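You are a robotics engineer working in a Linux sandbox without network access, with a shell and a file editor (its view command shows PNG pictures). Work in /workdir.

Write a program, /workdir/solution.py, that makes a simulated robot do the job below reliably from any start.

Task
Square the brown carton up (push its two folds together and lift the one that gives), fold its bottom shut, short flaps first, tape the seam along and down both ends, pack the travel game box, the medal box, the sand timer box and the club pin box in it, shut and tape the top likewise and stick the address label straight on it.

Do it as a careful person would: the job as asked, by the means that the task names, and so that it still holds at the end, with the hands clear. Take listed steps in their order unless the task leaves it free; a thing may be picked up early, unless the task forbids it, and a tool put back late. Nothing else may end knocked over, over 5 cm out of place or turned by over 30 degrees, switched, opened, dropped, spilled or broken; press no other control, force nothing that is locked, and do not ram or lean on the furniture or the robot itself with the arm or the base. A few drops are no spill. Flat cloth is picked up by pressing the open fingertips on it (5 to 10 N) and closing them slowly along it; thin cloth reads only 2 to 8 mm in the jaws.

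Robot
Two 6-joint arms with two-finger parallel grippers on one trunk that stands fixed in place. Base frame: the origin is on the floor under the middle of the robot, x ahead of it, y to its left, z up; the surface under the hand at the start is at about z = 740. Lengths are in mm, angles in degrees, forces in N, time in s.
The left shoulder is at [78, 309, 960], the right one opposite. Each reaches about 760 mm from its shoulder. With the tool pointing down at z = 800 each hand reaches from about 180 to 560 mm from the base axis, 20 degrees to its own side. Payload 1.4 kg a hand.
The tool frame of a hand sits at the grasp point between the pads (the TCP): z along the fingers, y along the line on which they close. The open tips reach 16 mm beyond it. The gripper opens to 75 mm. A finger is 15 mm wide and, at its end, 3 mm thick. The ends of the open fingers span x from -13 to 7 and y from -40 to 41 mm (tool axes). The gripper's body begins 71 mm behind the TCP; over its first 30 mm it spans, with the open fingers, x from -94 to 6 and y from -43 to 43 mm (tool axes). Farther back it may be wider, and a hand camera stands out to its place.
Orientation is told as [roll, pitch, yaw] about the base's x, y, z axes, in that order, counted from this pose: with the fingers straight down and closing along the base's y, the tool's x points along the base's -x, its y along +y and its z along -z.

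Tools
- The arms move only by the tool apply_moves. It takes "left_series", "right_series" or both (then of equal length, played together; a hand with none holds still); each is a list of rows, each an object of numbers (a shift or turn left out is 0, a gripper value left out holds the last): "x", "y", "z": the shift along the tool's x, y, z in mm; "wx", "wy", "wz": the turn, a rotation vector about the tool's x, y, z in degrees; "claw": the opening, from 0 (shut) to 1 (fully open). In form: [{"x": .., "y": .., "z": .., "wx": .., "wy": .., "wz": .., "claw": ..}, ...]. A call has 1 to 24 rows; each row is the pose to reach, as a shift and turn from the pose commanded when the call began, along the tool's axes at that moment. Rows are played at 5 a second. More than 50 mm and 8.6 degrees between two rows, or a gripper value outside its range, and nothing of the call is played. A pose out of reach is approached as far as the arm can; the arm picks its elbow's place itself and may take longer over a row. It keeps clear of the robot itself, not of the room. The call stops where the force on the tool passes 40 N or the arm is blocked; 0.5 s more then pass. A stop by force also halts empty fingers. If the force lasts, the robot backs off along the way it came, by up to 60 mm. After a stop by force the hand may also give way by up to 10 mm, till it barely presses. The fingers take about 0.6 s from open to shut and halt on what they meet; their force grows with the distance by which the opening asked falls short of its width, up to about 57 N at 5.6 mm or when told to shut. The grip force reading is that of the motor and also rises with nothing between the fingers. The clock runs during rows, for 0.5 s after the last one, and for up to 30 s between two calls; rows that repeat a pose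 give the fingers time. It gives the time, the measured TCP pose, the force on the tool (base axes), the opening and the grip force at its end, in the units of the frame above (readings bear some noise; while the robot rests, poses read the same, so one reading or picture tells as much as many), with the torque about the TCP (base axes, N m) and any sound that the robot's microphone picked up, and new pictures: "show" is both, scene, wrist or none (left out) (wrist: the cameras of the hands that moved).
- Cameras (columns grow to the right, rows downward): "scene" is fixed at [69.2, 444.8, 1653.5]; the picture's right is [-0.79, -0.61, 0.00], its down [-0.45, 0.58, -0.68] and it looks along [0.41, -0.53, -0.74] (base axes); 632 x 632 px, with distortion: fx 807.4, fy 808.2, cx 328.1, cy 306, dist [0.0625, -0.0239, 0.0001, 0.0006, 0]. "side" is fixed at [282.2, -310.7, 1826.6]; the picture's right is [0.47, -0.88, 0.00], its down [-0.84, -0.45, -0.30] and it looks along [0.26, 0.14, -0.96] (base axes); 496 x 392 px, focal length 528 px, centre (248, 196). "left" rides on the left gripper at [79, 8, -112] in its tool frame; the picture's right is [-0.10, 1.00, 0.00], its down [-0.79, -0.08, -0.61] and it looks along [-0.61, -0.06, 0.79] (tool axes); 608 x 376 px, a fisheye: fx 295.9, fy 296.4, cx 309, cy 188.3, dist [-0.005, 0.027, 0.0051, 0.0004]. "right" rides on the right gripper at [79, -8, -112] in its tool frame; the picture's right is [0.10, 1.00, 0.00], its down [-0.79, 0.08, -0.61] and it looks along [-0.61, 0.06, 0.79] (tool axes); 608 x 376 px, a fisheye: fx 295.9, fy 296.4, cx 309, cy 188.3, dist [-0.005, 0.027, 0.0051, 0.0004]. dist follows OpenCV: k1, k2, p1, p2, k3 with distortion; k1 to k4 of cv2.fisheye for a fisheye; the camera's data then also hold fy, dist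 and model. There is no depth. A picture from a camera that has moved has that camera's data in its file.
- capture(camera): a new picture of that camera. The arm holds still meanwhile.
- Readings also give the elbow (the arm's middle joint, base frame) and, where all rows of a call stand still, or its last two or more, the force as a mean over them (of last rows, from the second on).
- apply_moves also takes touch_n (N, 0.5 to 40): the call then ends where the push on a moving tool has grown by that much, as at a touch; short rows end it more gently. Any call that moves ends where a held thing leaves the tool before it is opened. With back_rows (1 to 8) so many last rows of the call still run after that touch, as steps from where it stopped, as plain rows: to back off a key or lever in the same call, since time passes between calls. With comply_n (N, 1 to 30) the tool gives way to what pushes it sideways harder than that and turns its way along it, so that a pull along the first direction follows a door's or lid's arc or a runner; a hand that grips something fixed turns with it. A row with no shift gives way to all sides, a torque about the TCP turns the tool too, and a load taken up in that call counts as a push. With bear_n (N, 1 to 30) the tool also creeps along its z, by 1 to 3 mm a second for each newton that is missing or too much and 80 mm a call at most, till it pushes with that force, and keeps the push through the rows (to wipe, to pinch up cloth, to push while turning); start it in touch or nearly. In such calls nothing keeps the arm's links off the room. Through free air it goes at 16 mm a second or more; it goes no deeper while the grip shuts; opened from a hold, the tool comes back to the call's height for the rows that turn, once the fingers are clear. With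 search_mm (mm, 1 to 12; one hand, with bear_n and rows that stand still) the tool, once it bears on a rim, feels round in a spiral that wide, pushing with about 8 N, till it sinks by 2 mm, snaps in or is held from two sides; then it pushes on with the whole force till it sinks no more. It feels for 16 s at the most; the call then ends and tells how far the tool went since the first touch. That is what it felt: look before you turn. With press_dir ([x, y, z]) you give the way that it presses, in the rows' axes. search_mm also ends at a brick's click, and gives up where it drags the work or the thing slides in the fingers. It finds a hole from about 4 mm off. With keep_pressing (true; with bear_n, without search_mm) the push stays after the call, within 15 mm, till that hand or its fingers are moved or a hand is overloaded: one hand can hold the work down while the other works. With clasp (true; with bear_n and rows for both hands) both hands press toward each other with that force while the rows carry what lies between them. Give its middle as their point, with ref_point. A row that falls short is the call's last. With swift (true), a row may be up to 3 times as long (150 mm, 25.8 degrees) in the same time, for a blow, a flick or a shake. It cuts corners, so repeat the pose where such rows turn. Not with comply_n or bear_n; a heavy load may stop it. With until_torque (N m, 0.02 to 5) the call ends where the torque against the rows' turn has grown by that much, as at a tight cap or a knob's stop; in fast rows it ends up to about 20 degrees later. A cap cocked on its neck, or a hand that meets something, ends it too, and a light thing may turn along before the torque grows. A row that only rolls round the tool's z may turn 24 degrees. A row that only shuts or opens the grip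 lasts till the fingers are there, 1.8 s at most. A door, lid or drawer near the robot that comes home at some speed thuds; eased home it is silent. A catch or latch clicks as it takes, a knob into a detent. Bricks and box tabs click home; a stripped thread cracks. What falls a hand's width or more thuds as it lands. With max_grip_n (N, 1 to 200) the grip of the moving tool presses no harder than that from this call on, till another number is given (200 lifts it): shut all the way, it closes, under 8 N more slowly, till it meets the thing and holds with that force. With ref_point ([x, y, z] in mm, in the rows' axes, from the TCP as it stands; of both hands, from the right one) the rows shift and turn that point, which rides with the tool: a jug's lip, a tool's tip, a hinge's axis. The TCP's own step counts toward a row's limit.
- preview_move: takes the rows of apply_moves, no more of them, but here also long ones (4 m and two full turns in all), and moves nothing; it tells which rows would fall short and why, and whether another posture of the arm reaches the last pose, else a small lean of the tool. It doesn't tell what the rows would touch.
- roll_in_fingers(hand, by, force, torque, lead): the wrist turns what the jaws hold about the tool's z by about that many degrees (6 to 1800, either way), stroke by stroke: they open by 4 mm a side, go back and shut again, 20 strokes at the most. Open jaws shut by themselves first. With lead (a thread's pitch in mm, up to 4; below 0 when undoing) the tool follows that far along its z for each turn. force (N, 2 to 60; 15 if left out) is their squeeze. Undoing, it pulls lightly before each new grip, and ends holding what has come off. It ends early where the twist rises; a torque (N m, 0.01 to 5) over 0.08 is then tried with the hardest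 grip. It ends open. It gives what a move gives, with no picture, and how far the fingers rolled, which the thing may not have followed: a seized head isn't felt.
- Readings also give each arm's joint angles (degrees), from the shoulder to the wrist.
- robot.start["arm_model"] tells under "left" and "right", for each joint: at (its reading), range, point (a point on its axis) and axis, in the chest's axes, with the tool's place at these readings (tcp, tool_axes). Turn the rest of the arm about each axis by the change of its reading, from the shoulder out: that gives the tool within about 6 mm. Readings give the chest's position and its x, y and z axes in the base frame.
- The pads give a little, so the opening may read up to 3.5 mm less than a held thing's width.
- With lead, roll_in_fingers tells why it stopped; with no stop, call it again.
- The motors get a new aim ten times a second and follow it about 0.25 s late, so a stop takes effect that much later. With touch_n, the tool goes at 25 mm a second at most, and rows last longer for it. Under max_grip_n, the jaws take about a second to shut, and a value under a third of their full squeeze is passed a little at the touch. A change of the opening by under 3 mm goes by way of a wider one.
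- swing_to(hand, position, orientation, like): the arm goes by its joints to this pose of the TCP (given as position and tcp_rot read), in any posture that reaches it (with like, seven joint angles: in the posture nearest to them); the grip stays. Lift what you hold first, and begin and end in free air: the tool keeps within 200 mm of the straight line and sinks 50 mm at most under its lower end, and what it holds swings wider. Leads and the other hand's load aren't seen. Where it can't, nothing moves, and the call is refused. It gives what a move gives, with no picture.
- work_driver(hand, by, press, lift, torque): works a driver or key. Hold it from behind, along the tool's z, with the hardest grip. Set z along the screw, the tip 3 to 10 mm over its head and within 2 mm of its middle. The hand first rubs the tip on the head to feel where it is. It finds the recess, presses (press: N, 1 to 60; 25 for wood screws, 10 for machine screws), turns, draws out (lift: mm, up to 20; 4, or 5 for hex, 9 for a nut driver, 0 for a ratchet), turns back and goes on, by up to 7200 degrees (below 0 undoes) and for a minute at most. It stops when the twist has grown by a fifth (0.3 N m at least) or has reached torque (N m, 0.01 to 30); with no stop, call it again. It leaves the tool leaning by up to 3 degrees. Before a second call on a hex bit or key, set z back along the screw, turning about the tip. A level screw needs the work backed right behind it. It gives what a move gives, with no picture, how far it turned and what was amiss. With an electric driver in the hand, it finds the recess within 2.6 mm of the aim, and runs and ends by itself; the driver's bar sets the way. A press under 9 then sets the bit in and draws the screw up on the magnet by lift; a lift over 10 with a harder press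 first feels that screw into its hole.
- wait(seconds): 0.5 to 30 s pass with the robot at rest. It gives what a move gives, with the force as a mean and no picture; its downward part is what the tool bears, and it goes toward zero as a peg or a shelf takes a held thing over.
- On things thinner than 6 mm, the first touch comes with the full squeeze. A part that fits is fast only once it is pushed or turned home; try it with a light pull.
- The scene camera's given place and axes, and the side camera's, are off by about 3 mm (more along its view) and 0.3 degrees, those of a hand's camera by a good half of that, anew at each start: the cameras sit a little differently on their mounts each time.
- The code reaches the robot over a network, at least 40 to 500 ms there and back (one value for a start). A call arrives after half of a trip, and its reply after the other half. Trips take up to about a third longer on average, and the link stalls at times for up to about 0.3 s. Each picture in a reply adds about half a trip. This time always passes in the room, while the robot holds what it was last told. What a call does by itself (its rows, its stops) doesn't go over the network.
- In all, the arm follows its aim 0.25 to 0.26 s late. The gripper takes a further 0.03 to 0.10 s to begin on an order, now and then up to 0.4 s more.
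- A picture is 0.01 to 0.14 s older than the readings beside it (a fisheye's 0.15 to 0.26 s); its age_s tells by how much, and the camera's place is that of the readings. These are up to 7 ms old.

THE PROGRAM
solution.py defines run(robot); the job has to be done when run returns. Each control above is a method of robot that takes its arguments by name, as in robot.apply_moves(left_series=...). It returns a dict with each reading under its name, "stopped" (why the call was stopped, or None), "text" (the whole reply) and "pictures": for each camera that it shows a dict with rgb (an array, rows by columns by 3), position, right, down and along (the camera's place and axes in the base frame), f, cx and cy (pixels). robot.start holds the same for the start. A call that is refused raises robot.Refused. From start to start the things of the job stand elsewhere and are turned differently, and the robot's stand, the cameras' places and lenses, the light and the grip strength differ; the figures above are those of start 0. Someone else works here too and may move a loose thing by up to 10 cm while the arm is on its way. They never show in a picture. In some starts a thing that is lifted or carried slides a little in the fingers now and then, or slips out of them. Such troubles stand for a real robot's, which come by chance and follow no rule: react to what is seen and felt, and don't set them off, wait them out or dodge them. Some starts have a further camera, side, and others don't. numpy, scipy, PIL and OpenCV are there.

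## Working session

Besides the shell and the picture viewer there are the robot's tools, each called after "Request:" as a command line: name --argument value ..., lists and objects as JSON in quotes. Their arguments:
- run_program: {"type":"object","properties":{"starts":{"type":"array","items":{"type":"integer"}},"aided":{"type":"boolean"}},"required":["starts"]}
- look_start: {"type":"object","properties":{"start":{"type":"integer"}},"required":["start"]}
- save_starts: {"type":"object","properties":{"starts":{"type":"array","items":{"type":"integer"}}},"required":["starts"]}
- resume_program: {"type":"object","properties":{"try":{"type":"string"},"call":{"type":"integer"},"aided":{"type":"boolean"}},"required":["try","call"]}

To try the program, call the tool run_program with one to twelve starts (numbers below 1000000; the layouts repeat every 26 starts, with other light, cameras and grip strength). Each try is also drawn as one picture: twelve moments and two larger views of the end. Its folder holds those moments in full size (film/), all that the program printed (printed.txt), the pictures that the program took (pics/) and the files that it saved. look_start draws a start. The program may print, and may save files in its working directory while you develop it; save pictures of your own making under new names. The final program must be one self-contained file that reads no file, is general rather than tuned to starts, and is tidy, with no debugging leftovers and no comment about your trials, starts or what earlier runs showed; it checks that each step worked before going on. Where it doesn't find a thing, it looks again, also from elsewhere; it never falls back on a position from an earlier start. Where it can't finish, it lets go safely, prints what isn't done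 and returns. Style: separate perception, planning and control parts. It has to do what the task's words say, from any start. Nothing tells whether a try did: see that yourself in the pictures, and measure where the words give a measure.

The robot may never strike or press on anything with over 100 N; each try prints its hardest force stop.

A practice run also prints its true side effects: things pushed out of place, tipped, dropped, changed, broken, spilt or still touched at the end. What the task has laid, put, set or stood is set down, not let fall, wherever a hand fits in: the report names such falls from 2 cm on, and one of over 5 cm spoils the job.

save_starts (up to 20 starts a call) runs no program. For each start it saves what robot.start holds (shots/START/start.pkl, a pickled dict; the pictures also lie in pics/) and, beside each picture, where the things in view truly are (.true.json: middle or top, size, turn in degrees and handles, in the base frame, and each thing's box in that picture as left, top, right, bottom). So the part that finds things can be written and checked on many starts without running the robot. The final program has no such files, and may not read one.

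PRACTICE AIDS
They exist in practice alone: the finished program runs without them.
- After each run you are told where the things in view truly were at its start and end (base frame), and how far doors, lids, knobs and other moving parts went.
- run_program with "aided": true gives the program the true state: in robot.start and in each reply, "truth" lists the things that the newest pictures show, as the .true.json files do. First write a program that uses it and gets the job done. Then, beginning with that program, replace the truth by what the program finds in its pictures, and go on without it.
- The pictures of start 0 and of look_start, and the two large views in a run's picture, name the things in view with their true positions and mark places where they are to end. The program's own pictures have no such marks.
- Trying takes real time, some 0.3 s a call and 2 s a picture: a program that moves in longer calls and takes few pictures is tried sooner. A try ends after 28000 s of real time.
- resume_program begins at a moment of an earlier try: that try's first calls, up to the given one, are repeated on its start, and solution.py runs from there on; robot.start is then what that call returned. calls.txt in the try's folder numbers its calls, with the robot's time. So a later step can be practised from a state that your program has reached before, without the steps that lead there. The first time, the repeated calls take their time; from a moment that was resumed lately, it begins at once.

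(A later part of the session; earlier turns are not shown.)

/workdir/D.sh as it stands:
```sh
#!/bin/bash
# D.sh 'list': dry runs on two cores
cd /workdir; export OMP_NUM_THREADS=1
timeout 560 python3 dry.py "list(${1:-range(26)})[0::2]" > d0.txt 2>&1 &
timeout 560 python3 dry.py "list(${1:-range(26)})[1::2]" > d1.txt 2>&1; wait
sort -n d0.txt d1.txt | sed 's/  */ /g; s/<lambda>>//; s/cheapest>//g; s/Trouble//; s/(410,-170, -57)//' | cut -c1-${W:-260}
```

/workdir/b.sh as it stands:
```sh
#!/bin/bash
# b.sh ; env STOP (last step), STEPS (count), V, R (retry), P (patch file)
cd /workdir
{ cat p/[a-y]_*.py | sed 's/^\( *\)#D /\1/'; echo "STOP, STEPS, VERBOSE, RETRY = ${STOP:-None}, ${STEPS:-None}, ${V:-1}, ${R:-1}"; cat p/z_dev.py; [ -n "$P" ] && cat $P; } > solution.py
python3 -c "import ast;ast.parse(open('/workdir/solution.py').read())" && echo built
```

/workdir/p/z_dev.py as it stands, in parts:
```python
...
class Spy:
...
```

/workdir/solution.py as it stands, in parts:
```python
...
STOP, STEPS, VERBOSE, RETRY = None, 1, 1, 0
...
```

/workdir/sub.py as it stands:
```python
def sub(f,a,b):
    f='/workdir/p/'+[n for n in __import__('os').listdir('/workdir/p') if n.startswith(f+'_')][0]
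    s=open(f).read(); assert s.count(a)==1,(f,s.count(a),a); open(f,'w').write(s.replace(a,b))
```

```bash
cd /workdir; cat p/x_job.py p/m_control.py
```

```text
# =============================================================================
# THE JOB: looking, picking and placing
# =============================================================================
# Joint angles from which the hands' cameras see the table from many sides. The first of each is its rest.
SURVEY = {
    "left": np.array([[8, -31, 126, 65, 80, -25], [-24, -39, 147, 69, 35, 62], [34, 51, 57, 43, 50, 74],
                      [42, -2, 134, 10, 113, -39], [45, -36, 145, 41, 103, 64]], float),
    "right": np.array([[7, -28, 125, 59, 88, 19], [-4, -22, 131, 42, 55, -25], [-1, -26, 130, 54, 57, 47],
                       [-1, 33, 79, 55, 108, -1], [80, -16, 141, 54, 142, -83]], float)}
UNSEEN = [TRUNK, Box(pose([0, 0, TABLE]), vec(2000, 2000, 100)), Box(pose([1150, 0, TABLE]), vec(500, 2000, 300))]
ANY_SKEW, ANY_FLAP = range(10, 131, 8), range(-20, 101, 5)
Held = namedtuple("Held", "name grasp width")


def flaps(walls, values=ANY_FLAP):
    return {(wall, UPPER): values for wall in walls}


class Workplace:
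    """Keeps track of the things on the table and in the hands."""

    def __init__(self, robot):
        self.calibration = Calibration()
        self.arms = Arms(robot, self.calibration)
        self.table = None
        self.things, self.packed, self.held = {}, {}, {}
        self.doubts = {}                                        # for a thing: other states that it may be in
        self.focus = CARTON                                     # the thing that was last looked for

    @property
    def carton(self):
        return self.things[CARTON]

    def screens(self, *without):
        """The boxes of what stands on the table."""
        without += tuple(held.name for held in self.held.values())
        return [box for name, thing in self.things.items() if name not in without for box in thing.obstacles()]

    def boxes(self, *without):
        return [TRUNK, TABLE_TOP] + self.table.walls + self.screens(*without)

    def survey(self):
        """Look at the table from many sides, learn the arms' and cameras' errors, and find everything."""
        def visit(hand, q):
            self.arms.travel(hand, Aim(Posture(hand, q).tool), UNSEEN, opening=0)

        for hand in HANDS:
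            visit(hand, SURVEY[hand][0])
        views = self.arms.look("scene", "side", *HANDS)
        for hand in HANDS:
            for q in SURVEY[hand][1:]:
                visit(hand, q)
                views += self.arms.look(hand)
            visit(hand, SURVEY[hand][0])
        things = {CARTON: calibrate(views)}
        if things[CARTON] is None:
            raise Trouble("the carton is not to be seen")
        things.update({name: find(name, views) for name in (GUN, LABEL)})
        screens = [box for thing in things.values() if thing for box in thing.obstacles()]
        things.update({name: find(name, views, screens) for name in Item.SIZES})
        #D for name, thing in things.items(): log(name, thing and (thing.centre, round(thing.yaw, 1)))
        for name, thing in things.items():
            if thing is None:
                raise Trouble(f"the {name} is not to be seen")
        self.things = dict(zip(things, learn_from(list(things.values()), [thing.spread() for thing in things.values()], views)))
        self.table = find_table(views, self.screens())
        #D log("edge", self.table.edge, "walls", [int(w.T[0, 3] - 155) for w in self.table.walls], self.calibration.of("left")[:12], self.calibration.of("right")[:12])

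    def watch(self, target, hands=HANDS, aside=30.0, span=330.0):
        """Take hands to where their cameras see a place."""
        for hand in hands:
            way = mix(level(heading(target - ARM_BASE[hand]) - SIDE[hand] * aside), -Z, 50)
            aim = viewpoint(hand, target, way, span, self.arms.joints(hand), self.boxes(), self.arms.balls(OTHER[hand]))
            self.arms.travel(hand, aim, self.boxes(), FULL_OPENING)

    def withdraw(self, hand):
        """Take a hand back to its own side."""
        self.arms.travel(hand, Aim(Posture(hand, PARKED).tool), self.boxes())

    def observe(self, name, loose=None, cameras=("scene", *HANDS)):
        """Find a thing anew, and tell how far it is from where it was expected."""
        self.focus = name
        known, views, screens = self.things[name], self.arms.look(*cameras), self.screens(name)
        found = locate([known, *self.doubts.get(name, [])], views, screens, loose)
        #D log("   truth", truth_of(name))
        if found is None:
            raise Trouble(f"the {name} is not where it was")
        if not any(self.arms.aim[hand].force.any() for hand in HANDS):
            found, = learn_from([found], [found.spread(loose or ())], views, screens)
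            #D log(f"   learnt {found.centre} {found.yaw:.1f} {support(found, views, screens)[0]:.2f}", [round(found.angles[k]) for k in loose or ()])
        self.things[name], self.doubts[name] = found, []
        return distance(found.T, known.T) + 2 * abs(wrap(found.yaw - known.yaw))

    def search(self, name, loose=None):
        """Look for a thing from several sides, both where it was and all over the table."""
        for aside, span in ((30, 360), (-5, 420), (60, 420)):
            for hand in HANDS:
                with contextlib.suppress(Trouble):
                    self.watch(self.things[name].centre, [hand], aside, span)
            with contextlib.suppress(Trouble):
                return self.observe(name, loose, ("scene", "side", *HANDS))
            found = name != CARTON and find(name, self.arms.look("scene", "side", *HANDS), self.screens(name), fallen=True)
            if found:
                self.things[name] = found
                return self.observe(name)
        raise Trouble(f"the {name} is not to be seen")

    def back_off(self):
        """Stop pressing, and draw each hand back the way that leaves it the most room."""
        arms = self.arms
        arms.let_up()
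        for hand in HANDS:
            T = arms.tool(hand)
            ways = unit(np.array([mix(-T[:3, 2], Z, share) for share in vec(0, 30, 60, 90)]))
            goals = shifted(T, 35 * ways)
            q = joint_angles(hand, goals)
            goals, q = goals[joint_margin(q) > 1], q[joint_margin(q) > 1]
            if len(q):
                room = room_of(hand, q, arms.shape(hand), self.boxes(), arms.balls(OTHER[hand]))
                with contextlib.suppress(Stopped):
                    arms.move({hand: Aim(goals[room.argmax()])}, step=12)

    def place_hands(self, aims, openings):
        """Take hands to their aims, each when the other is out of its way."""
        def blocked(hand):
            arm = whole_arm(hand, joint_angles(hand, aims[hand].T), self.arms.shape(hand, openings[hand]))
            return room_to_balls(arm, self.arms.balls(OTHER[hand])) < (15 if len(aims) > 1 else 50)

        order = sorted(aims, key=blocked)
        if blocked(order[0]) and not self.arms.aim[OTHER[order[0]]].force.any():
            self.withdraw(OTHER[order[0]])
        for hand in order:
            self.arms.travel(hand, aims[hand], self.boxes(), openings[hand])

    def approach(self, name, aims, openings, loose=None, cameras=None):
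        """Take hands to their aims near a thing, and make sure that it is still there."""
        self.place_hands(aims, openings)
        if self.observe(name, loose, ("scene", *(cameras or aims))) > 25:
            raise Trouble(f"the {name} has moved")

    def pick(self, name, hand, grasp, width):
        arms = self.arms
        self.approach(name, {hand: Aim(shifted(self.things[name].T @ grasp, 50 * Z))}, {hand: min(FULL_OPENING, width + 26)})
        aim = Aim(self.things[name].T @ grasp)
        arms.settle({hand: aim.off(36 * Z)})
        arms.move({hand: aim}, step=12, rest=1)
        #D log("   pick miss", arms.miss(hand))
        if arms.miss(hand)[2] < -7:
            raise Trouble(f"the fingers do not get round the {name}")
        arms.grip(hand, 0, 200 if name == GUN else 30)
        #D log("   width", arms.opening(hand), width)
        if not -6 < arms.opening(hand) - width < 4:
            arms.grip(hand, width + 26)
            raise Trouble(f"the {name} is not between the fingers")
        self.hold(hand, Held(name, grasp, width))
        arms.move({hand: aim.off(50 * Z)}, step=15)

    def hold(self, hand, held):
        thing, into_tool = self.things[held.name], inv(held.grasp)
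        self.held[hand] = held
        self.arms.load[hand] = Load(placed(into_tool, body(thing)), thing.WEIGHT, apply(into_tool, thing.MASS_CENTRE))

    def check_held(self, hand):
        if self.arms.opening(hand) < self.held[hand].width - 8:
            self.focus, self.arms.load[hand] = self.held.pop(hand).name, Load()
            raise Trouble(f"the {self.focus} has slipped out")

    def check_grasp(self, hand):
        """See how the held thing sits in the fingers now."""
        self.check_held(hand)
        arms, held = self.arms, self.held[hand]
        thing = self.things[held.name].changed(T=arms.tool(hand) @ inv(held.grasp))
        thing = locate_held(thing, arms.tool(hand), arms.look(hand, bare=True))
        #D log("   truth", truth_of(held.name), "seen", thing and (thing.centre, inv(held.grasp) @ inv(thing.T) @ arms.tool(hand) @ vec(0, 0, 0, 1), rotation_vector(inv(held.grasp) @ inv(thing.T) @ arms.tool(hand))))
        self.hold(hand, held._replace(grasp=inv(thing.T) @ arms.tool(hand)))

    def put(self, hand, path, spare=20.0, into=None):
        """Take the held thing down a path of poses, let it go, and go back the same way. The path may lead into a thing."""
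        arms, name = self.arms, self.held[hand].name
        above = {hand: Aim(path[0] @ self.held[hand].grasp)}
        if into:
            path = inv(self.things[into].T) @ path
            self.approach(into, above, {hand: None}, cameras=HANDS)
            path = self.things[into].T @ path
        else:
            self.place_hands(above, {hand: None})
        self.check_grasp(hand)
        aims = [Aim(T @ self.held[hand].grasp) for T in path]
        arms.settle({hand: aims[0]})
        for aim in aims[1:-1]:
            arms.servo({hand: aim}, step=15)
        arms.move({hand: aims[-1].pressing(-(2.5 + arms.load[hand].weight) * Z)}, step=10, rest=1)
        self.check_held(hand)
        #D log("   put miss", arms.miss(hand))
        self.things[name] = self.things[name].changed(T=path[-1])
        arms.load[hand] = Load()
        arms.move({hand: aims[-1]})
        arms.grip(hand, self.held.pop(hand).width + spare)
        arms.move({hand: aims[-2::-1]}, step=15)

    def shift(self, name, transfer):
        self.pick(name, transfer.hand, transfer.grasp, transfer.width)
        self.put(transfer.hand, transfer.path)
        self.observe(name, cameras=("scene", transfer.hand))

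    def put_back(self, hand):
        """Put the held thing down where it was taken."""
        T = self.things[self.held[hand].name].T
        self.put(hand, np.array([shifted(T, 45 * Z), T]))

    def clear(self, zones):
        """Take the items out of some zones."""
        for name in Item.SIZES:
            item = self.things.get(name)
            if item and room_to_boxes(placed(item.T, body(item)), zones) < 0:
                self.shift(name, parking(item, self.table, self.boxes(name), zones))


# =============================================================================
# CONTROL
# =============================================================================
STIFFNESS = np.radians(vec(80, 80, 80, 10, 10, 10) * 1000)      # N mm for each degree that a joint gives
FRICTION_LAG = vec(0.11, 0.36, 0.26, 0.28, 0.2, 0.18)           # degrees by which a joint stays behind
NOTHING = np.zeros((0, 4))

Load = namedtuple("Load", "balls weight centre", defaults=[NOTHING, 0.0, np.zeros(3)])     # in the tool frame


class Stopped(Trouble):
    """The robot ended a move early."""


class Arms:
    """Moves the soft arms. Aims are true poses; commands allow for joint errors, friction, load and wanted force."""

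    def __init__(self, robot, calibration):
        self.robot, self.calibration = robot, calibration
        self.reading, self.cameras = robot.start, list(robot.start["pictures"])
        self.sounds = ""
        self.load = {hand: Load() for hand in HANDS}
        self.command, self.aim, self.lead, self.bias = {}, {}, {}, {}
        for hand in HANDS:
            self.restart(hand)

    def restart(self, hand):
        """Take the measured pose as the commanded one, as the robot does after a stop."""
        roll_pitch_yaw = Rotation.from_euler("xyz", self.reading[hand + "_tcp_rot"], degrees=True)
        self.command[hand] = pose(self.reading[hand + "_position"], roll_pitch_yaw.as_matrix() @ FINGERS_DOWN)
        self.aim[hand] = Aim(self.tool(hand))
        self.lead[hand], self.bias[hand] = np.zeros(6), np.zeros(3)

    def let_up(self):
        """Stop pressing: aim both hands at where they are."""
        for hand in HANDS:
            self.aim[hand], self.bias[hand] = Aim(self.tool(hand)), np.zeros(3)
        self.play({hand: [self.aim[hand]] * 2 for hand in HANDS})

    def readings(self, hand):
        return np.delete(self.reading[hand + "_joint angles"], 2)

    def joints(self, hand):
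        return self.readings(hand) + self.calibration.joints(hand, self.readings(hand))

    def tool(self, hand):
        return Posture(hand, self.joints(hand)).tool

    def opening(self, hand):
        return max(0.0, self.reading[hand + "_width"])

    def shape(self, hand, opening=None):
        return np.vstack([hand_balls(hand, self.opening(hand) if opening is None else opening), self.load[hand].balls])

    def balls(self, hand):
        return whole_arm(hand, self.joints(hand), self.shape(hand))

    def point(self, hand):
        """Where the working point of a hand is."""
        return apply(self.tool(hand), self.aim[hand].point)

    def miss(self, hand):
        """From the working point to where it should be."""
        return apply(self.aim[hand].T, self.aim[hand].point) - self.point(hand)

    def push(self, hand):
        """The force that a hand puts on the world at its working point, from how far its joints have given."""
        posture, load = Posture(hand, self.joints(hand)), self.load[hand]
        torque = (joint_angles(hand, self.command[hand]) - self.lead[hand] - self.readings(hand)) * STIFFNESS
        torque = np.nan_to_num(torque) - posture.levers(load.centre)[:, 2] * load.weight
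        trust = 1 / (FRICTION_LAG * STIFFNESS)
        return np.linalg.lstsq(posture.levers(self.aim[hand].point) * trust[:, None], torque * trust, rcond=None)[0]

    def commands(self, hand, aims):
        """The poses to command for a series of aims."""
        load = self.load[hand]
        q = joint_angles(hand, np.array([shifted(aim.T, self.bias[hand]) for aim in aims]))
        if np.any(joint_margin(q) < -4):
            raise Trouble(f"a pose is out of the {hand} arm's reach")
        before = joint_angles(hand, self.aim[hand].T)
        result = []
        for aim, angles in zip(aims, q):
            posture = Posture(hand, angles)
            torque = posture.levers(aim.point) @ aim.force + posture.levers(load.centre)[:, 2] * load.weight
            moved = np.nan_to_num(joint_angles(hand, aim.T) - before)
            self.lead[hand] = np.clip(self.lead[hand] + 0.7 * moved, -FRICTION_LAG, FRICTION_LAG)
            before = before + moved
            result.append(angles - self.calibration.joints(hand, angles) + torque / STIFFNESS + self.lead[hand])
        return list(Posture(hand, np.clip(result, JOINT_LOW + 1, JOINT_HIGH - 1)).tool)

    def play(self, paths, openings=None, **options):
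        """Play one series of aims for each hand, together, one aim a row."""
        count = max(len(path) for path in paths.values())
        wanted = {hand: [self.command[hand]] + self.commands(hand, path + path[-1:] * (count - len(path)))
                  for hand, path in paths.items()}
        rows = {hand: [] for hand in paths}
        for i in range(count):
            parts = max(math.ceil(max(distance(*w[i:i + 2]) / 49, angle_between(*w[i:i + 2]) / 8.4, 1)) for w in wanted.values())
            for hand, w in wanted.items():
                rows[hand] += [blend(w[i], w[i + 1], (k + 1) / parts) for k in range(parts)]
        for first in range(0, len(next(iter(rows.values()))), 24):
            self.send({hand: series[first:first + 24] for hand, series in rows.items()}, openings or {}, options)
        self.aim.update({hand: path[-1] for hand, path in paths.items()})

    def send(self, poses, openings, options):
        arguments = {}
        for hand, series in poses.items():
            steps = inv(self.command[hand]) @ np.array(series)
            claw = {"claw": float(np.clip(openings[hand] / FULL_OPENING, 0, 1))} if hand in openings else {}
            arguments[hand + "_series"] = [dict(zip(("x", "y", "z", "wx", "wy", "wz"), row), **claw)
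                                           for row in np.hstack([steps[:, :3, 3], rotation_vector(steps)]).tolist()]
        try:
            self.take(self.robot.apply_moves(**arguments, **options))
        except self.robot.Refused as refusal:
            raise Trouble(f"a move was refused: {refusal}") from refusal
        self.command.update({hand: series[-1] for hand, series in poses.items()})
        if self.reading["stopped"] or "out of reach" in self.reading["text"]:
            for hand in HANDS if self.reading["stopped"] else poses:
                self.restart(hand)
            raise Stopped(self.reading["stopped"] or "a row was out of reach")

    def take(self, reply):
        self.reading = reply
        self.sounds += " ".join(line for line in reply["text"].splitlines() if "heard" in line)

    def move(self, goals, step=40.0, spin=7.5, rest=0, openings=None, **options):
        """Move hands in straight lines through their aims, by at most step mm and spin degrees a row."""
        goals = {hand: aims if isinstance(aims, list) else [aims] for hand, aims in goals.items()}
        paths = {hand: [self.aim[hand]] for hand in goals}
        for k in range(max(len(aims) for aims in goals.values())):
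            legs = {hand: (paths[hand][-1], aims[min(k, len(aims) - 1)]) for hand, aims in goals.items()}
            count = max(math.ceil(max(distance(a.T, b.T) / step, angle_between(a.T, b.T) / spin,
                                      norm(a.force - b.force) * 3 / step, 1)) for a, b in legs.values())
            for hand, (a, b) in legs.items():
                paths[hand] += [a.toward(b, (i + 1) / count) for i in range(count)]
        try:
            self.play({hand: path[1:] + path[-1:] * rest for hand, path in paths.items()}, openings, **options)
        except Stopped as stop:
            if "held thing" not in str(stop) or any(self.load[hand].weight for hand in goals):
                raise
            self.play({hand: path[-1:] * 2 for hand, path in paths.items()}, openings, **options)

    def servo(self, goals, step=8.0, gain=0.7, firm=True, **options):
        """Move, then add part of each hand's miss to its later commands; unless firm, not along its force."""
        self.move(goals, step, **options)
        misses = {hand: self.miss(hand) for hand in goals}
        for hand, miss in misses.items():
            along = 0 * X if firm else unit(self.aim[hand].force)
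            self.bias[hand] = np.clip(self.bias[hand] + gain * (miss - along * (miss @ along)), -25, 25)
        return misses

    def settle(self, goals, step=20.0, within=1.5, **options):
        """Move in free air until the hands are truly at their aims."""
        for _ in range(4):
            if max(norm(miss) for miss in self.servo(goals, step, **options).values()) < within:
                return
            goals = {hand: self.aim[hand] for hand in goals}

    def travel(self, hand, aim, boxes, opening=None):
        """Take a hand to an aim by any free way. The fingers go to the opening at the start."""
        goal = joint_angles(hand, aim.T)
        if joint_margin(goal) < 0:
            raise Trouble(f"a place is out of the {hand} arm's reach")
        shape = self.shape(hand) if opening is None else np.vstack([self.shape(hand), hand_balls(hand, opening)])
        corners = route(hand, self.joints(hand), goal, shape, boxes, self.balls(OTHER[hand]))
        path = []
        for a, b in zip(corners, corners[1:]):
            T = Posture(hand, np.linspace(a, b, 21)).tool
            count = math.ceil(20 * max((distance(T[:-1], T[1:]) / 44).max(), (angle_between(T[:-1], T[1:]) / 7.6).max(), 0.05))
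            path += [Aim(T, point=aim.point) for T in Posture(hand, np.linspace(a, b, count + 1)[1:]).tool]
        self.bias[hand] = np.zeros(3)
        self.play({hand: path + path[-1:]}, None if opening is None else {hand: opening})

    def feel(self, hands, height):
        """Learn from hands whose working points rest on a surface at this height."""
        for hand in hands:
            self.calibration.touched(hand, self.readings(hand), self.aim[hand].point, height)

    def grip(self, hand, opening, force=200):
        self.play({hand: [self.aim[hand]] * 3}, {hand: opening}, max_grip_n=force)

    def wait(self, seconds):
        for part in np.diff(np.append(np.arange(0, seconds, 30), seconds)):
            self.take(self.robot.wait(seconds=float(part)))

    def look(self, *cameras, bare=False):
        """New views from those of the cameras that are there; unless bare, what the hands hold is masked."""
        joints = {hand: self.readings(hand) for hand in HANDS}
        shapes = {hand: (self.opening(hand), NOTHING if bare else self.load[hand].balls) for hand in HANDS}
        return [View(camera, self.robot.capture(camera=camera)["pictures"][camera], joints, shapes, self.calibration)
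                for camera in cameras if camera in self.cameras]
```

```bash
cd /workdir; cat p/z_dev.py; cat dry.py dry_patch.py; cat sub.py
```

```text
# ---- DEV ----
import sys, builtins, pickle, glob, os, time, traceback
np.set_printoptions(precision=1, suppress=True, linewidth=200)
_LOG = open("log.txt", "a")
def log(*a): builtins.print(f"[{Spy.n}]", *a, file=_LOG, flush=True)
class Spy:
    wall = {}; began = time.time(); n = 0; truth = {}; fresh = []; now = 0
    def __init__(self, robot): self.robot, self.start, self.Refused = robot, robot.start, robot.Refused
    def __getattr__(self, name):
        def call(**k):
            t0 = time.time(); r = getattr(self.robot, name)(**k); w = Spy.wall.setdefault(name, [0, 0]); w[0] += 1; w[1] = round(w[1] + time.time() - t0, 1); Spy.n += 1; Spy.now = r.get("time", Spy.now)
            for t in r.get("truth") or []: Spy.truth[t["name"]] = t; Spy.fresh.append(t["name"])
            extra = [l for l in r["text"].split("\n") if l and not l.startswith(("stops so", "time", "left_", "right_", "chest", "left joints", "right joints", "taken"))]
            if extra and name != "capture": log("TEXT", extra)
            return r
        return call
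_look = Arms.look
def truth_of(name):
    T = Spy.truth; f = lambda t: f"{t['centre']} {t.get('yaw')}"
    if name == "carton":
        walls = [T[k]["centre"] for k in ("brown carton", "brown carton back wall") if k in T]
        now = {"".join(w[0] if w != "back" else "k" for w in k.split()[2:]): round(t["now"]) for k, t in T.items() if "now" in t and "carton" in k}
        return f"{np.mean(walls, 0) if len(walls) == 2 else walls} {T.get('brown carton', {}).get('yaw')} " + " ".join(f"{k}{v}" for k, v in sorted(now.items()))
    return [f(t) for k, t in T.items() if k == name]
def _spy_look(self, *cameras, **k):
    Spy.truth = {}
    n = Spy.n; views = _look(self, *cameras, **k)
    with open("views.pkl", "ab") as f:
        for i, v in enumerate(views):
            pickle.dump(dict(n=n + i + 1, first=n + 1, camera=v.camera, joints=v.joints, shapes=v.shapes, errors=(self.calibration.errors.copy(), self.calibration.firmness.astype(np.float32)), truth=dict(Spy.truth)), f)
    return views
Arms.look = _spy_look
_travel = Arms.travel
def _spy_travel(self, hand, *a, **k):
    _travel(self, hand, *a, **k)
    if VERBOSE > 1 or norm(self.miss(hand)) > 7: log("travel", hand, "miss", self.miss(hand), f"{angle_between(self.aim[hand].T, self.tool(hand)):.1f}")
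Arms.travel = _spy_travel
def _pack(o):
    if isinstance(o, (Thing, Calibration)): return ("@obj", type(o).__name__, _pack(o.__dict__))
    if isinstance(o, tuple) and hasattr(o, "_fields"): return ("@nt", type(o).__name__, _pack(list(o)))
    if isinstance(o, dict): return {k: _pack(v) for k, v in o.items() if k != "pictures"}
    if isinstance(o, (list, tuple)): return type(o)(_pack(v) for v in o)
    return o
def _unpack(o):
    if isinstance(o, tuple) and o and isinstance(o[0], str) and o[0] == "@obj":
        t = object.__new__(globals()[o[1]]); t.__dict__.update(_unpack(o[2])); return t
    if isinstance(o, tuple) and o and isinstance(o[0], str) and o[0] == "@nt": return globals()[o[1]](*_unpack(o[2]))
    if isinstance(o, dict): return {k: _unpack(v) for k, v in o.items()}
    if isinstance(o, (list, tuple)): return type(o)(_unpack(v) for v in o)
    return o
def run(robot):
    spy = Spy(robot); job = Job(spy); first = 0; saved = {}
    if robot.start["time"] > 1:
        key = (round(robot.start["time"], 1), *np.round(robot.start["left_joint angles"]))
        best = None
        for f in sorted(glob.glob("/workdir/runs/*/steps.pkl"))[::-1]:
            try: saved = pickle.load(open(f, "rb"))
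            except Exception: continue
            for n, v in saved.items():
                r = v[2].get("reading", {}) if len(v) == 3 else {}
                if "time" in r:
                    d = abs(r["time"] - robot.start["time"]) * 0.02 + sum(np.abs(np.subtract(r[h + "_joint angles"], robot.start[h + "_joint angles"])).max() for h in HANDS)
                    if best is None or d < best[0]: best = d, f, n, saved
            if best and best[0] < 0.01: break
        d, f, n, saved = best; log("resumed", f, n, round(d, 2))
        saved = {k: v for k, v in saved.items() if k <= n}
        first, state, arms = _unpack(saved[n]); Spy.n = n; Spy.now = robot.start["time"]
        job.__dict__.update(state); job.arms.__dict__.update(arms); job.arms.calibration = job.calibration
    for i, (name, step) in list(enumerate(job.steps()))[first:first + STEPS if STEPS else STOP]:
        t0 = time.process_time(); log("==", i, name, f"t={Spy.now:.0f}")
        try: job.attempt(step) if hasattr(job, "attempt") else step()
        except Exception:
            log("FAILED", " > ".join(f"{f.name}:{f.lineno}" for f in traceback.extract_tb(sys.exc_info()[2])[1:]), repr(sys.exc_info()[1])); builtins.print("FAILED", name); return
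        saved[Spy.n] = _pack((i + 1, {k: v for k, v in job.__dict__.items() if k != "arms"}, {k: v for k, v in job.arms.__dict__.items() if k not in ("robot", "calibration")}))
        pickle.dump(saved, open("steps.pkl", "wb")); log(f"   done, cpu {time.process_time() - t0:.0f} wall {time.time() - Spy.began:.0f}", Spy.wall)
    builtins.print("all done", Spy.n, Spy.now)
exec(open('/workdir/t_plan.py').read().split("def one(")[0])
import traceback
def log(*a):
    if VERB: print(*a)
def truth_of(n): return ''
class Mock:
    Refused=KeyError
    def __init__(s): s.start=pickle.load(open('/workdir/shots/19/start.pkl','rb')); s.state={**s.start,'stopped':None,'text':'heard rip snap'}; s.n=0; s.t=0; s.pics=0
    def apply_moves(s,**k): s.n+=1; s.t+=.7+.2*len(k.get('left_series') or k['right_series']); return s.state
    def wait(s,seconds): s.n+=1; s.t+=seconds; return s.state
_play=Arms.play
def play(self,paths,openings=None,**o):
    _play(self,paths,openings,**o); st=self.robot.state
    for h in paths: st[h+'_joint angles']=np.insert(joint_angles(h,self.aim[h].T),2,0)
    for h,w in (openings or {}).items(): st[h+'_width']=max(w,self.robot.between.get(h,0) if w==0 else 0)
Arms.play=play
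def look(self,*c,**k): self.robot.pics+=len(c); return []
Arms.look=look; Arms.feel=lambda *a:None
def observe(self,name,loose=None,cameras=('scene',*HANDS)): self.arms.look(*cameras); return 0
Workplace.observe=observe; Workplace.check_grasp=lambda s,h:None
_pick=Workplace.pick
def pick(self,name,hand,grasp,width,*a,**k):
    self.arms.robot.between={hand:width}; _pick(self,name,hand,grasp,width,*a,**k); self.arms.robot.between={}
    OUT.append(f"{name[:2]}{hand[0].upper()}")
Workplace.pick=pick
_slide=Job.slide
def slide(self,goal): OUT.append('S'+P(self.carton.T)+P(goal.T)); _slide(self,goal)
Job.slide=slide
if os.path.exists('/workdir/dry_patch.py'): exec(open('/workdir/dry_patch.py').read())
def one(s):
    global OUT
    OUT=[f'{s:2d}']; t0=time.process_time(); r=Mock(); r.between={}; job=Job(r); th,job.table=layout(s)
    job.things={CARTON:th['carton'],GUN:th['gun'],LABEL:th['label'],**{n:th[n] for n in Item.SIZES}}
    for h in HANDS: job.arms.travel(h,Aim(Posture(h,SURVEY[h][0]).tool),UNSEEN,opening=0)
    for name,step in job.steps()[1:]:
        try: step()
        except Exception as e:
            tb=traceback.extract_tb(e.__traceback__)
            OUT.append(f'FAIL [{name}] {e!r} '+'>'.join(f"{f.name}" for f in tb[1:])+f":{tb[-1].lineno}"); break
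    print(OUT[0],job.place and P(job.place.T)+P(job.spot.T),*OUT[1:],f'| {r.n} calls {r.pics} pics {r.t:.0f}s cpu {time.process_time()-t0:.0f}',flush=True); return job
VERB=len(sys.argv)>2
if __name__=='__main__':
    for s in eval(sys.argv[1]): one(s)
_drag=Job.drag
def drag(self,goal,walls): OUT.append('D'); _drag(self,goal,walls)
Job.drag=drag
def sub(f,a,b):
    f='/workdir/p/'+[n for n in __import__('os').listdir('/workdir/p') if n.startswith(f+'_')][0]
    s=open(f).read(); assert s.count(a)==1,(f,s.count(a),a); open(f,'w').write(s.replace(a,b))
```

```bash
cd /workdir; cat p/b_things.py; sed -n 1,295p p/a_geometry.py | grep -E '^(def |class |[A-Z_, ]+ =)' | cut -c1-170
```

```text
# =============================================================================
# MODELS: the things of the job
# =============================================================================
CARTON, GUN, LABEL = "carton", "tape gun", "address label"
RIGID = ("x", "y", "z", "rx", "ry", "rz")


class Thing:
    """A pose, and the angles of whatever bends."""

    WEIGHT, MASS_CENTRE = 0.6, np.zeros(3)
    LEAST_SUPPORT = 0.5                                         # the share of its outline that a match must show

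    def __init__(self, T, angles=None):
        self.T, self.angles = T, angles or {}

    def changed(self, **fields):
        twin = object.__new__(type(self))
        twin.__dict__.update(self.__dict__, **fields)
        return twin

    def bent(self, angles):
        return self.changed(angles={**self.angles, **angles})

    def nudged(self, steps):
        """The thing after small steps along or about its own axes (RIGID) and of its angles."""
        motion = [steps.get(key, 0.0) for key in RIGID]
        thing = self.bent({key: self.angles[key] + step for key, step in steps.items() if key not in RIGID})
        thing.T = self.T @ pose(motion[:3], rotation(motion[3:]))
        return thing

    @property
    def centre(self):
        return self.T[:3, 3]

    @property
    def yaw(self):
        return heading(self.T[:3, 0])

    def spread(self, loose=()):
        """What may differ from a good guess, and by how much."""
        return {"x": 15.0, "y": 15.0, "rz": 8.0, **dict.fromkeys(loose, 5.0)}

    def parts(self):
        """Its boxes in its own frame."""
        raise NotImplementedError

    def boxes(self):
        return [box._replace(T=self.T @ box.T) for box in self.parts()]

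    def obstacles(self):
        return self.boxes()


# The carton's inner length and width, its board, and the length of its flaps.
LENGTH, WIDTH, BOARD, FLAP = 220.0, 150.0, 3.5, 75.0
WALLS = ("near", "right", "far", "left")
SHORT, LONG = ("left", "right"), ("far", "near")
HALF_WALL = {"near": 50.5, "far": 50.5, "left": 47.0, "right": 47.0}
UPPER, LOWER = 1, -1
HALF_LENGTH = LENGTH / 2 + BOARD


class Carton(Thing):
    """Its frame is level when it rests, in the middle of the tube, with x along the long walls to the right.

    Standing, the tube's axis is z and the flaps (wall, UPPER) are on top. Lying, the "near" wall is on the
    table and the UPPER flaps point along y. "skew" is the angle between a long and a short wall.
    """

    LEAST_SUPPORT = 0.56

    def __init__(self, x, y, yaw):
        super().__init__(on_table(x, y, 0, yaw), {"skew": 2.0, **{(w, e): 0.0 for w in WALLS for e in (UPPER, LOWER)}})
        self.lying = True
        self.T = self.resting().T

    def panels(self):
        """Walls and flaps by name, as boxes in the carton's frame; a panel's z points inward."""
        across = WIDTH / 2 * level(self.angles["skew"])
        corners = [LENGTH / 2 * a * X + b * across for a, b in ((-1, -1), (1, -1), (1, 1), (-1, 1))]
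        tube = pose(R=np.column_stack([X, Z, Y]) if self.lying else np.eye(3))
        panels = {}
        for wall, a, b in zip(WALLS, corners, corners[1:] + corners[:1]):
            along, half, height = tube[:3, :3] @ unit(b - a), norm(b - a) / 2, HALF_WALL[wall]
            inward = tube[:3, :3] @ vec(a[1] - b[1], b[0] - a[0], 0) / (2 * half)
            middle, up = tube[:3, :3] @ (a + b) / 2, tube[:3, 2]
            panels[wall] = Box(pose(middle - inward * BOARD / 2, np.column_stack([along, up, inward])),
                               vec(half, height, BOARD / 2))
            for end in (UPPER, LOWER):
                c, s = cos(self.angles[wall, end]), sin(self.angles[wall, end])
                out, face = c * end * up + s * inward, c * inward - s * end * up
                panels[wall, end] = Box(pose(middle + end * height * up + out * FLAP / 2 - face * BOARD / 2,
                                             np.column_stack([along, out, face])), vec(half - 2.5, FLAP / 2, BOARD / 2))
        return panels

    def parts(self):
        return list(self.panels().values())

    def spread(self, loose=()):
        springy = [key for key, angle in self.angles.items() if 10 < angle != 90]
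        return super().spread([*springy, *loose])

    def resting(self):
        """The carton level on the table, with its middle where it is."""
        depth = max(np.abs(box.T[2, :3]) @ box.half - box.T[2, 3] for box in self.parts())
        return self.changed(T=on_table(*self.centre[:2], TABLE + depth, self.yaw))

    def at(self, x, y, yaw):
        return self.changed(T=on_table(x, y, self.centre[2], yaw))

    def skewed(self, skew):
        """The lying carton at another skew, with its lowest wall where it is."""
        slide = WIDTH / 2 * (cos(skew) - cos(self.angles["skew"]))
        return self.nudged({"x": slide}).bent({"skew": skew}).resting()

    def rolled(self):
        """The carton after a quarter turn about its length, with its near side going up."""
        if self.lying:
            flaps = {(wall, -end): self.angles[wall, end] for wall in WALLS for end in (UPPER, LOWER)}
            return self.changed(lying=False).bent(flaps).resting()
        opposite = {"near": "far", "far": "near", "left": "left", "right": "right"}
        flaps = {(opposite[wall], end): self.angles[wall, end] for wall in WALLS for end in (UPPER, LOWER)}
        return self.changed(lying=True).bent({**flaps, "skew": 180 - self.angles["skew"]}).resting()

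    def folded(self, walls, angle, end=UPPER):
        return self.bent({(wall, end): angle for wall in walls})

    def flap_point(self, wall, angle, radius):
        """A point on the outside of an upper flap at this angle, the way out along the flap, and the way into it."""
        T = self.T @ self.folded([wall], angle).panels()[wall, UPPER].T
        return apply(T, [0, radius - FLAP / 2, -BOARD / 2]), T[:3, 1], T[:3, 2]

    @property
    def flat(self):
        return self.lying and self.angles["skew"] < 10

    @property
    def top(self):
        """The height of the lying carton, or of the standing one when it is shut."""
        return self.centre[2] + WIDTH / 2 * sin(self.angles["skew"]) + BOARD if self.lying else self.lid

    @property
    def lid(self):
        """The height of the standing carton when it is shut."""
        return self.centre[2] + HALF_WALL["near"] + BOARD


class Item(Thing):
    """One of the boxes to pack; x runs along its longer level side."""

    SIZES = {"travel game box": (115, 52, 34), "medal box": (56, 50, 26), "sand timer box": (85, 34, 34),
             "club pin box": (60, 40, 24)}

    def __init__(self, name, T, size=None):
        super().__init__(T)
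        self.name, self.size = name, vec(*(size or self.SIZES[name]))

    def parts(self):
        return [Box(pose(), self.size / 2)]


class Gun(Thing):
    """The tape gun. It lies on its side with x toward the roller and the tape's way out on its -y side."""

    ROLLER, ROLLER_RADIUS = vec(141, -50, 0), 12.5
    HEIGHT, HANDLE_WIDTH, WEIGHT, MASS_CENTRE = 29.0, 22.0, 4.2, vec(20, 0, 0)
    ROLL, HANDLE = vec(37, 7, 0), vec(-86, -17, 0)
    BALLS = np.vstack([rod((-140, -17, 0), (-20, -17, 0), 20, 20), rod((60, -30, 0), (115, -35, 0), 28, 20),
                       [[*(vec(37, 7, 0) + 30 * level(a)), 29] for a in range(0, 360, 45)],
                       rod((141, -50, -18), (141, -50, 18), 12.5, 18)])

    def parts(self):
        return [Box(pose(self.HANDLE), vec(64, 11, 16)), Box(pose(self.ROLL), vec(55, 55, 24), True),
                Box(pose(self.ROLL + 24 * Z), vec(37, 37, 1), True), Box(pose(self.ROLLER), vec(12.5, 12.5, 26), True)]

    def obstacles(self):
        return self.boxes() + [Box(self.T @ pose([95, -30, 0]), vec(50, 28, 29))]


class Label(Thing):
    """The address label; x runs along its length, away from its free end."""

    HALF, HEIGHT = vec(48, 32, 0.2), 75.0

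    def spread(self, loose=()):
        return {**super().spread(), "z": 1.5}

    def parts(self):
        return [Box(pose(), self.HALF)]

    def feeder(self):
        """The feeder that the label lies on."""
        return Box(self.T @ pose([33, 0, -self.HEIGHT / 2 - 0.5]), vec(61, 60, self.HEIGHT / 2))

    def obstacles(self):
        return [self.feeder(), Box(self.T @ pose(-3 * Z), self.HALF + 3)]


CELL = 5.0
MAP_X, MAP_Y = np.arange(150, 900, CELL), np.arange(-850, 500, CELL)


class Table(namedtuple("Table", "edge bare walls")):
    """The x of the front edge, a map of the top (true where nothing unknown is), and boxes round what stands there."""

    def holds(self, points):
        """Whether the table is bare under each set of points."""
        i = np.clip((points[..., 0] - MAP_X[0]) / CELL, 0, len(MAP_X) - 1).astype(int)
        j = np.clip((points[..., 1] - MAP_Y[0]) / CELL, 0, len(MAP_Y) - 1).astype(int)
        return (self.bare[i, j] & (points[..., 0] > self.edge)).all(-1)


class Trouble(Exception):
X, Y, Z = np.eye(3)
FINGERS_DOWN = np.diag([-1.0, 1.0, -1.0])
def vec(*values):
def sin(degrees):
def cos(degrees):
def norm(v):
def unit(v):
def wrap(degrees, period=360.0):
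def heading(v):
def level(degrees):
def mix(u, v, degrees):
def rotation(vector):
def rotation_vector(R):
def angle_between(A, B):
def axes(z, x=None, y=None):
def pose(p=(0, 0, 0), R=np.eye(3)):
    T = np.zeros(np.broadcast_shapes(np.shape(p)[:-1], R.shape[:-2]) + (4, 4))
def on_table(x, y, z, yaw):
def inv(T):
def apply(T, points):
def shifted(T, shift):
def blend(A, B, share):
    R = A[:3, :3] @ rotation(share * rotation_vector(A[:3, :3].T @ B[:3, :3]))
def distance(A, B):
def grid(*ranges):
def rod(a, b, radius, step):
def placed(T, balls):
def room_to_boxes(balls, boxes, far=80.0):
        R = T[:3, :3].astype(np.float32)
def room_to_balls(balls, others, far=80.0):
HANDS = ("left", "right")
OTHER = {"left": "right", "right": "left"}
SIDE = {"left": 1.0, "right": -1.0}
ARM_BASE = {hand: vec(60, 300 * side, 960) for hand, side in SIDE.items()}
SHOULDER_OUT, UPPER_ARM, WRIST_LINK, CROOK = 20.0, 264.0, 74.0, 60.0
FOREARM, FOREARM_BEND = math.hypot(245, CROOK), math.degrees(math.atan2(CROOK, 245))
WRIST_IN_TOOL = vec(-44, 0, -166.3)
JOINT_LOW, JOINT_HIGH = vec(-148, -88, 18, -88, 2, -118), vec(173, 118, 175, 88, 178, 118)
FULL_OPENING = 75.0
TIP = vec(-1.5, 0, 17)                                          # the end of the shut fingers
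TABLE = 740.0
TRUNK = Box(pose([0, 0, 858]), vec(140, 410, 46))
TABLE_TOP = Box(pose([0, 0, TABLE - 200]), vec(2000, 2000, 200))
def joint_angles(hand, T):
def joint_margin(q):
class Posture:
        R = axes(z, x=mix(-self.over, np.cross(self.over, z), -self.side * q[..., 5]))
FINGER_SLICES = [(17, -7, 4, 3), (8, -14, 4.5, 5.5), (0, -20, 5, 8), (-12, -31, 5.5, 11.5), (-25, -42, 6, 15),
FINGER = np.vstack([rod((x0, y, z), (x1, y, z), 0, 21) for z, x0, x1, thick in FINGER_SLICES for y in (0, thick)])
RAIL = rod((-86, 0, -68), (0, 0, -68), 8, 22)
PALM = np.vstack([rod((x, -33, -76), (x, 33, -76), 12, 22) for x in (-83, -56, -30, -3)]
MIRROR = vec(1, -1, 1, 1)
def finger_points(opening):
def palm_balls(hand, opening):
def hand_balls(hand, opening):
def whole_arm(hand, q, shape):
def room_of(hand, q, shape, boxes, other_arm=()):
```

```bash
cd /workdir; python3 - <<'E'
from sub import sub
sub('y',"sys.exc_info()[1]); assert RETRY","sys.exc_info()[1]); Spy.troubles += 1; assert Spy.troubles <= RETRY")
sub('z',"wall = {}; began","troubles = 0; wall = {}; began")
E
R=2 ./b.sh; (nohup ./D.sh > D.out 2>&1 &)
```

```text
built
```

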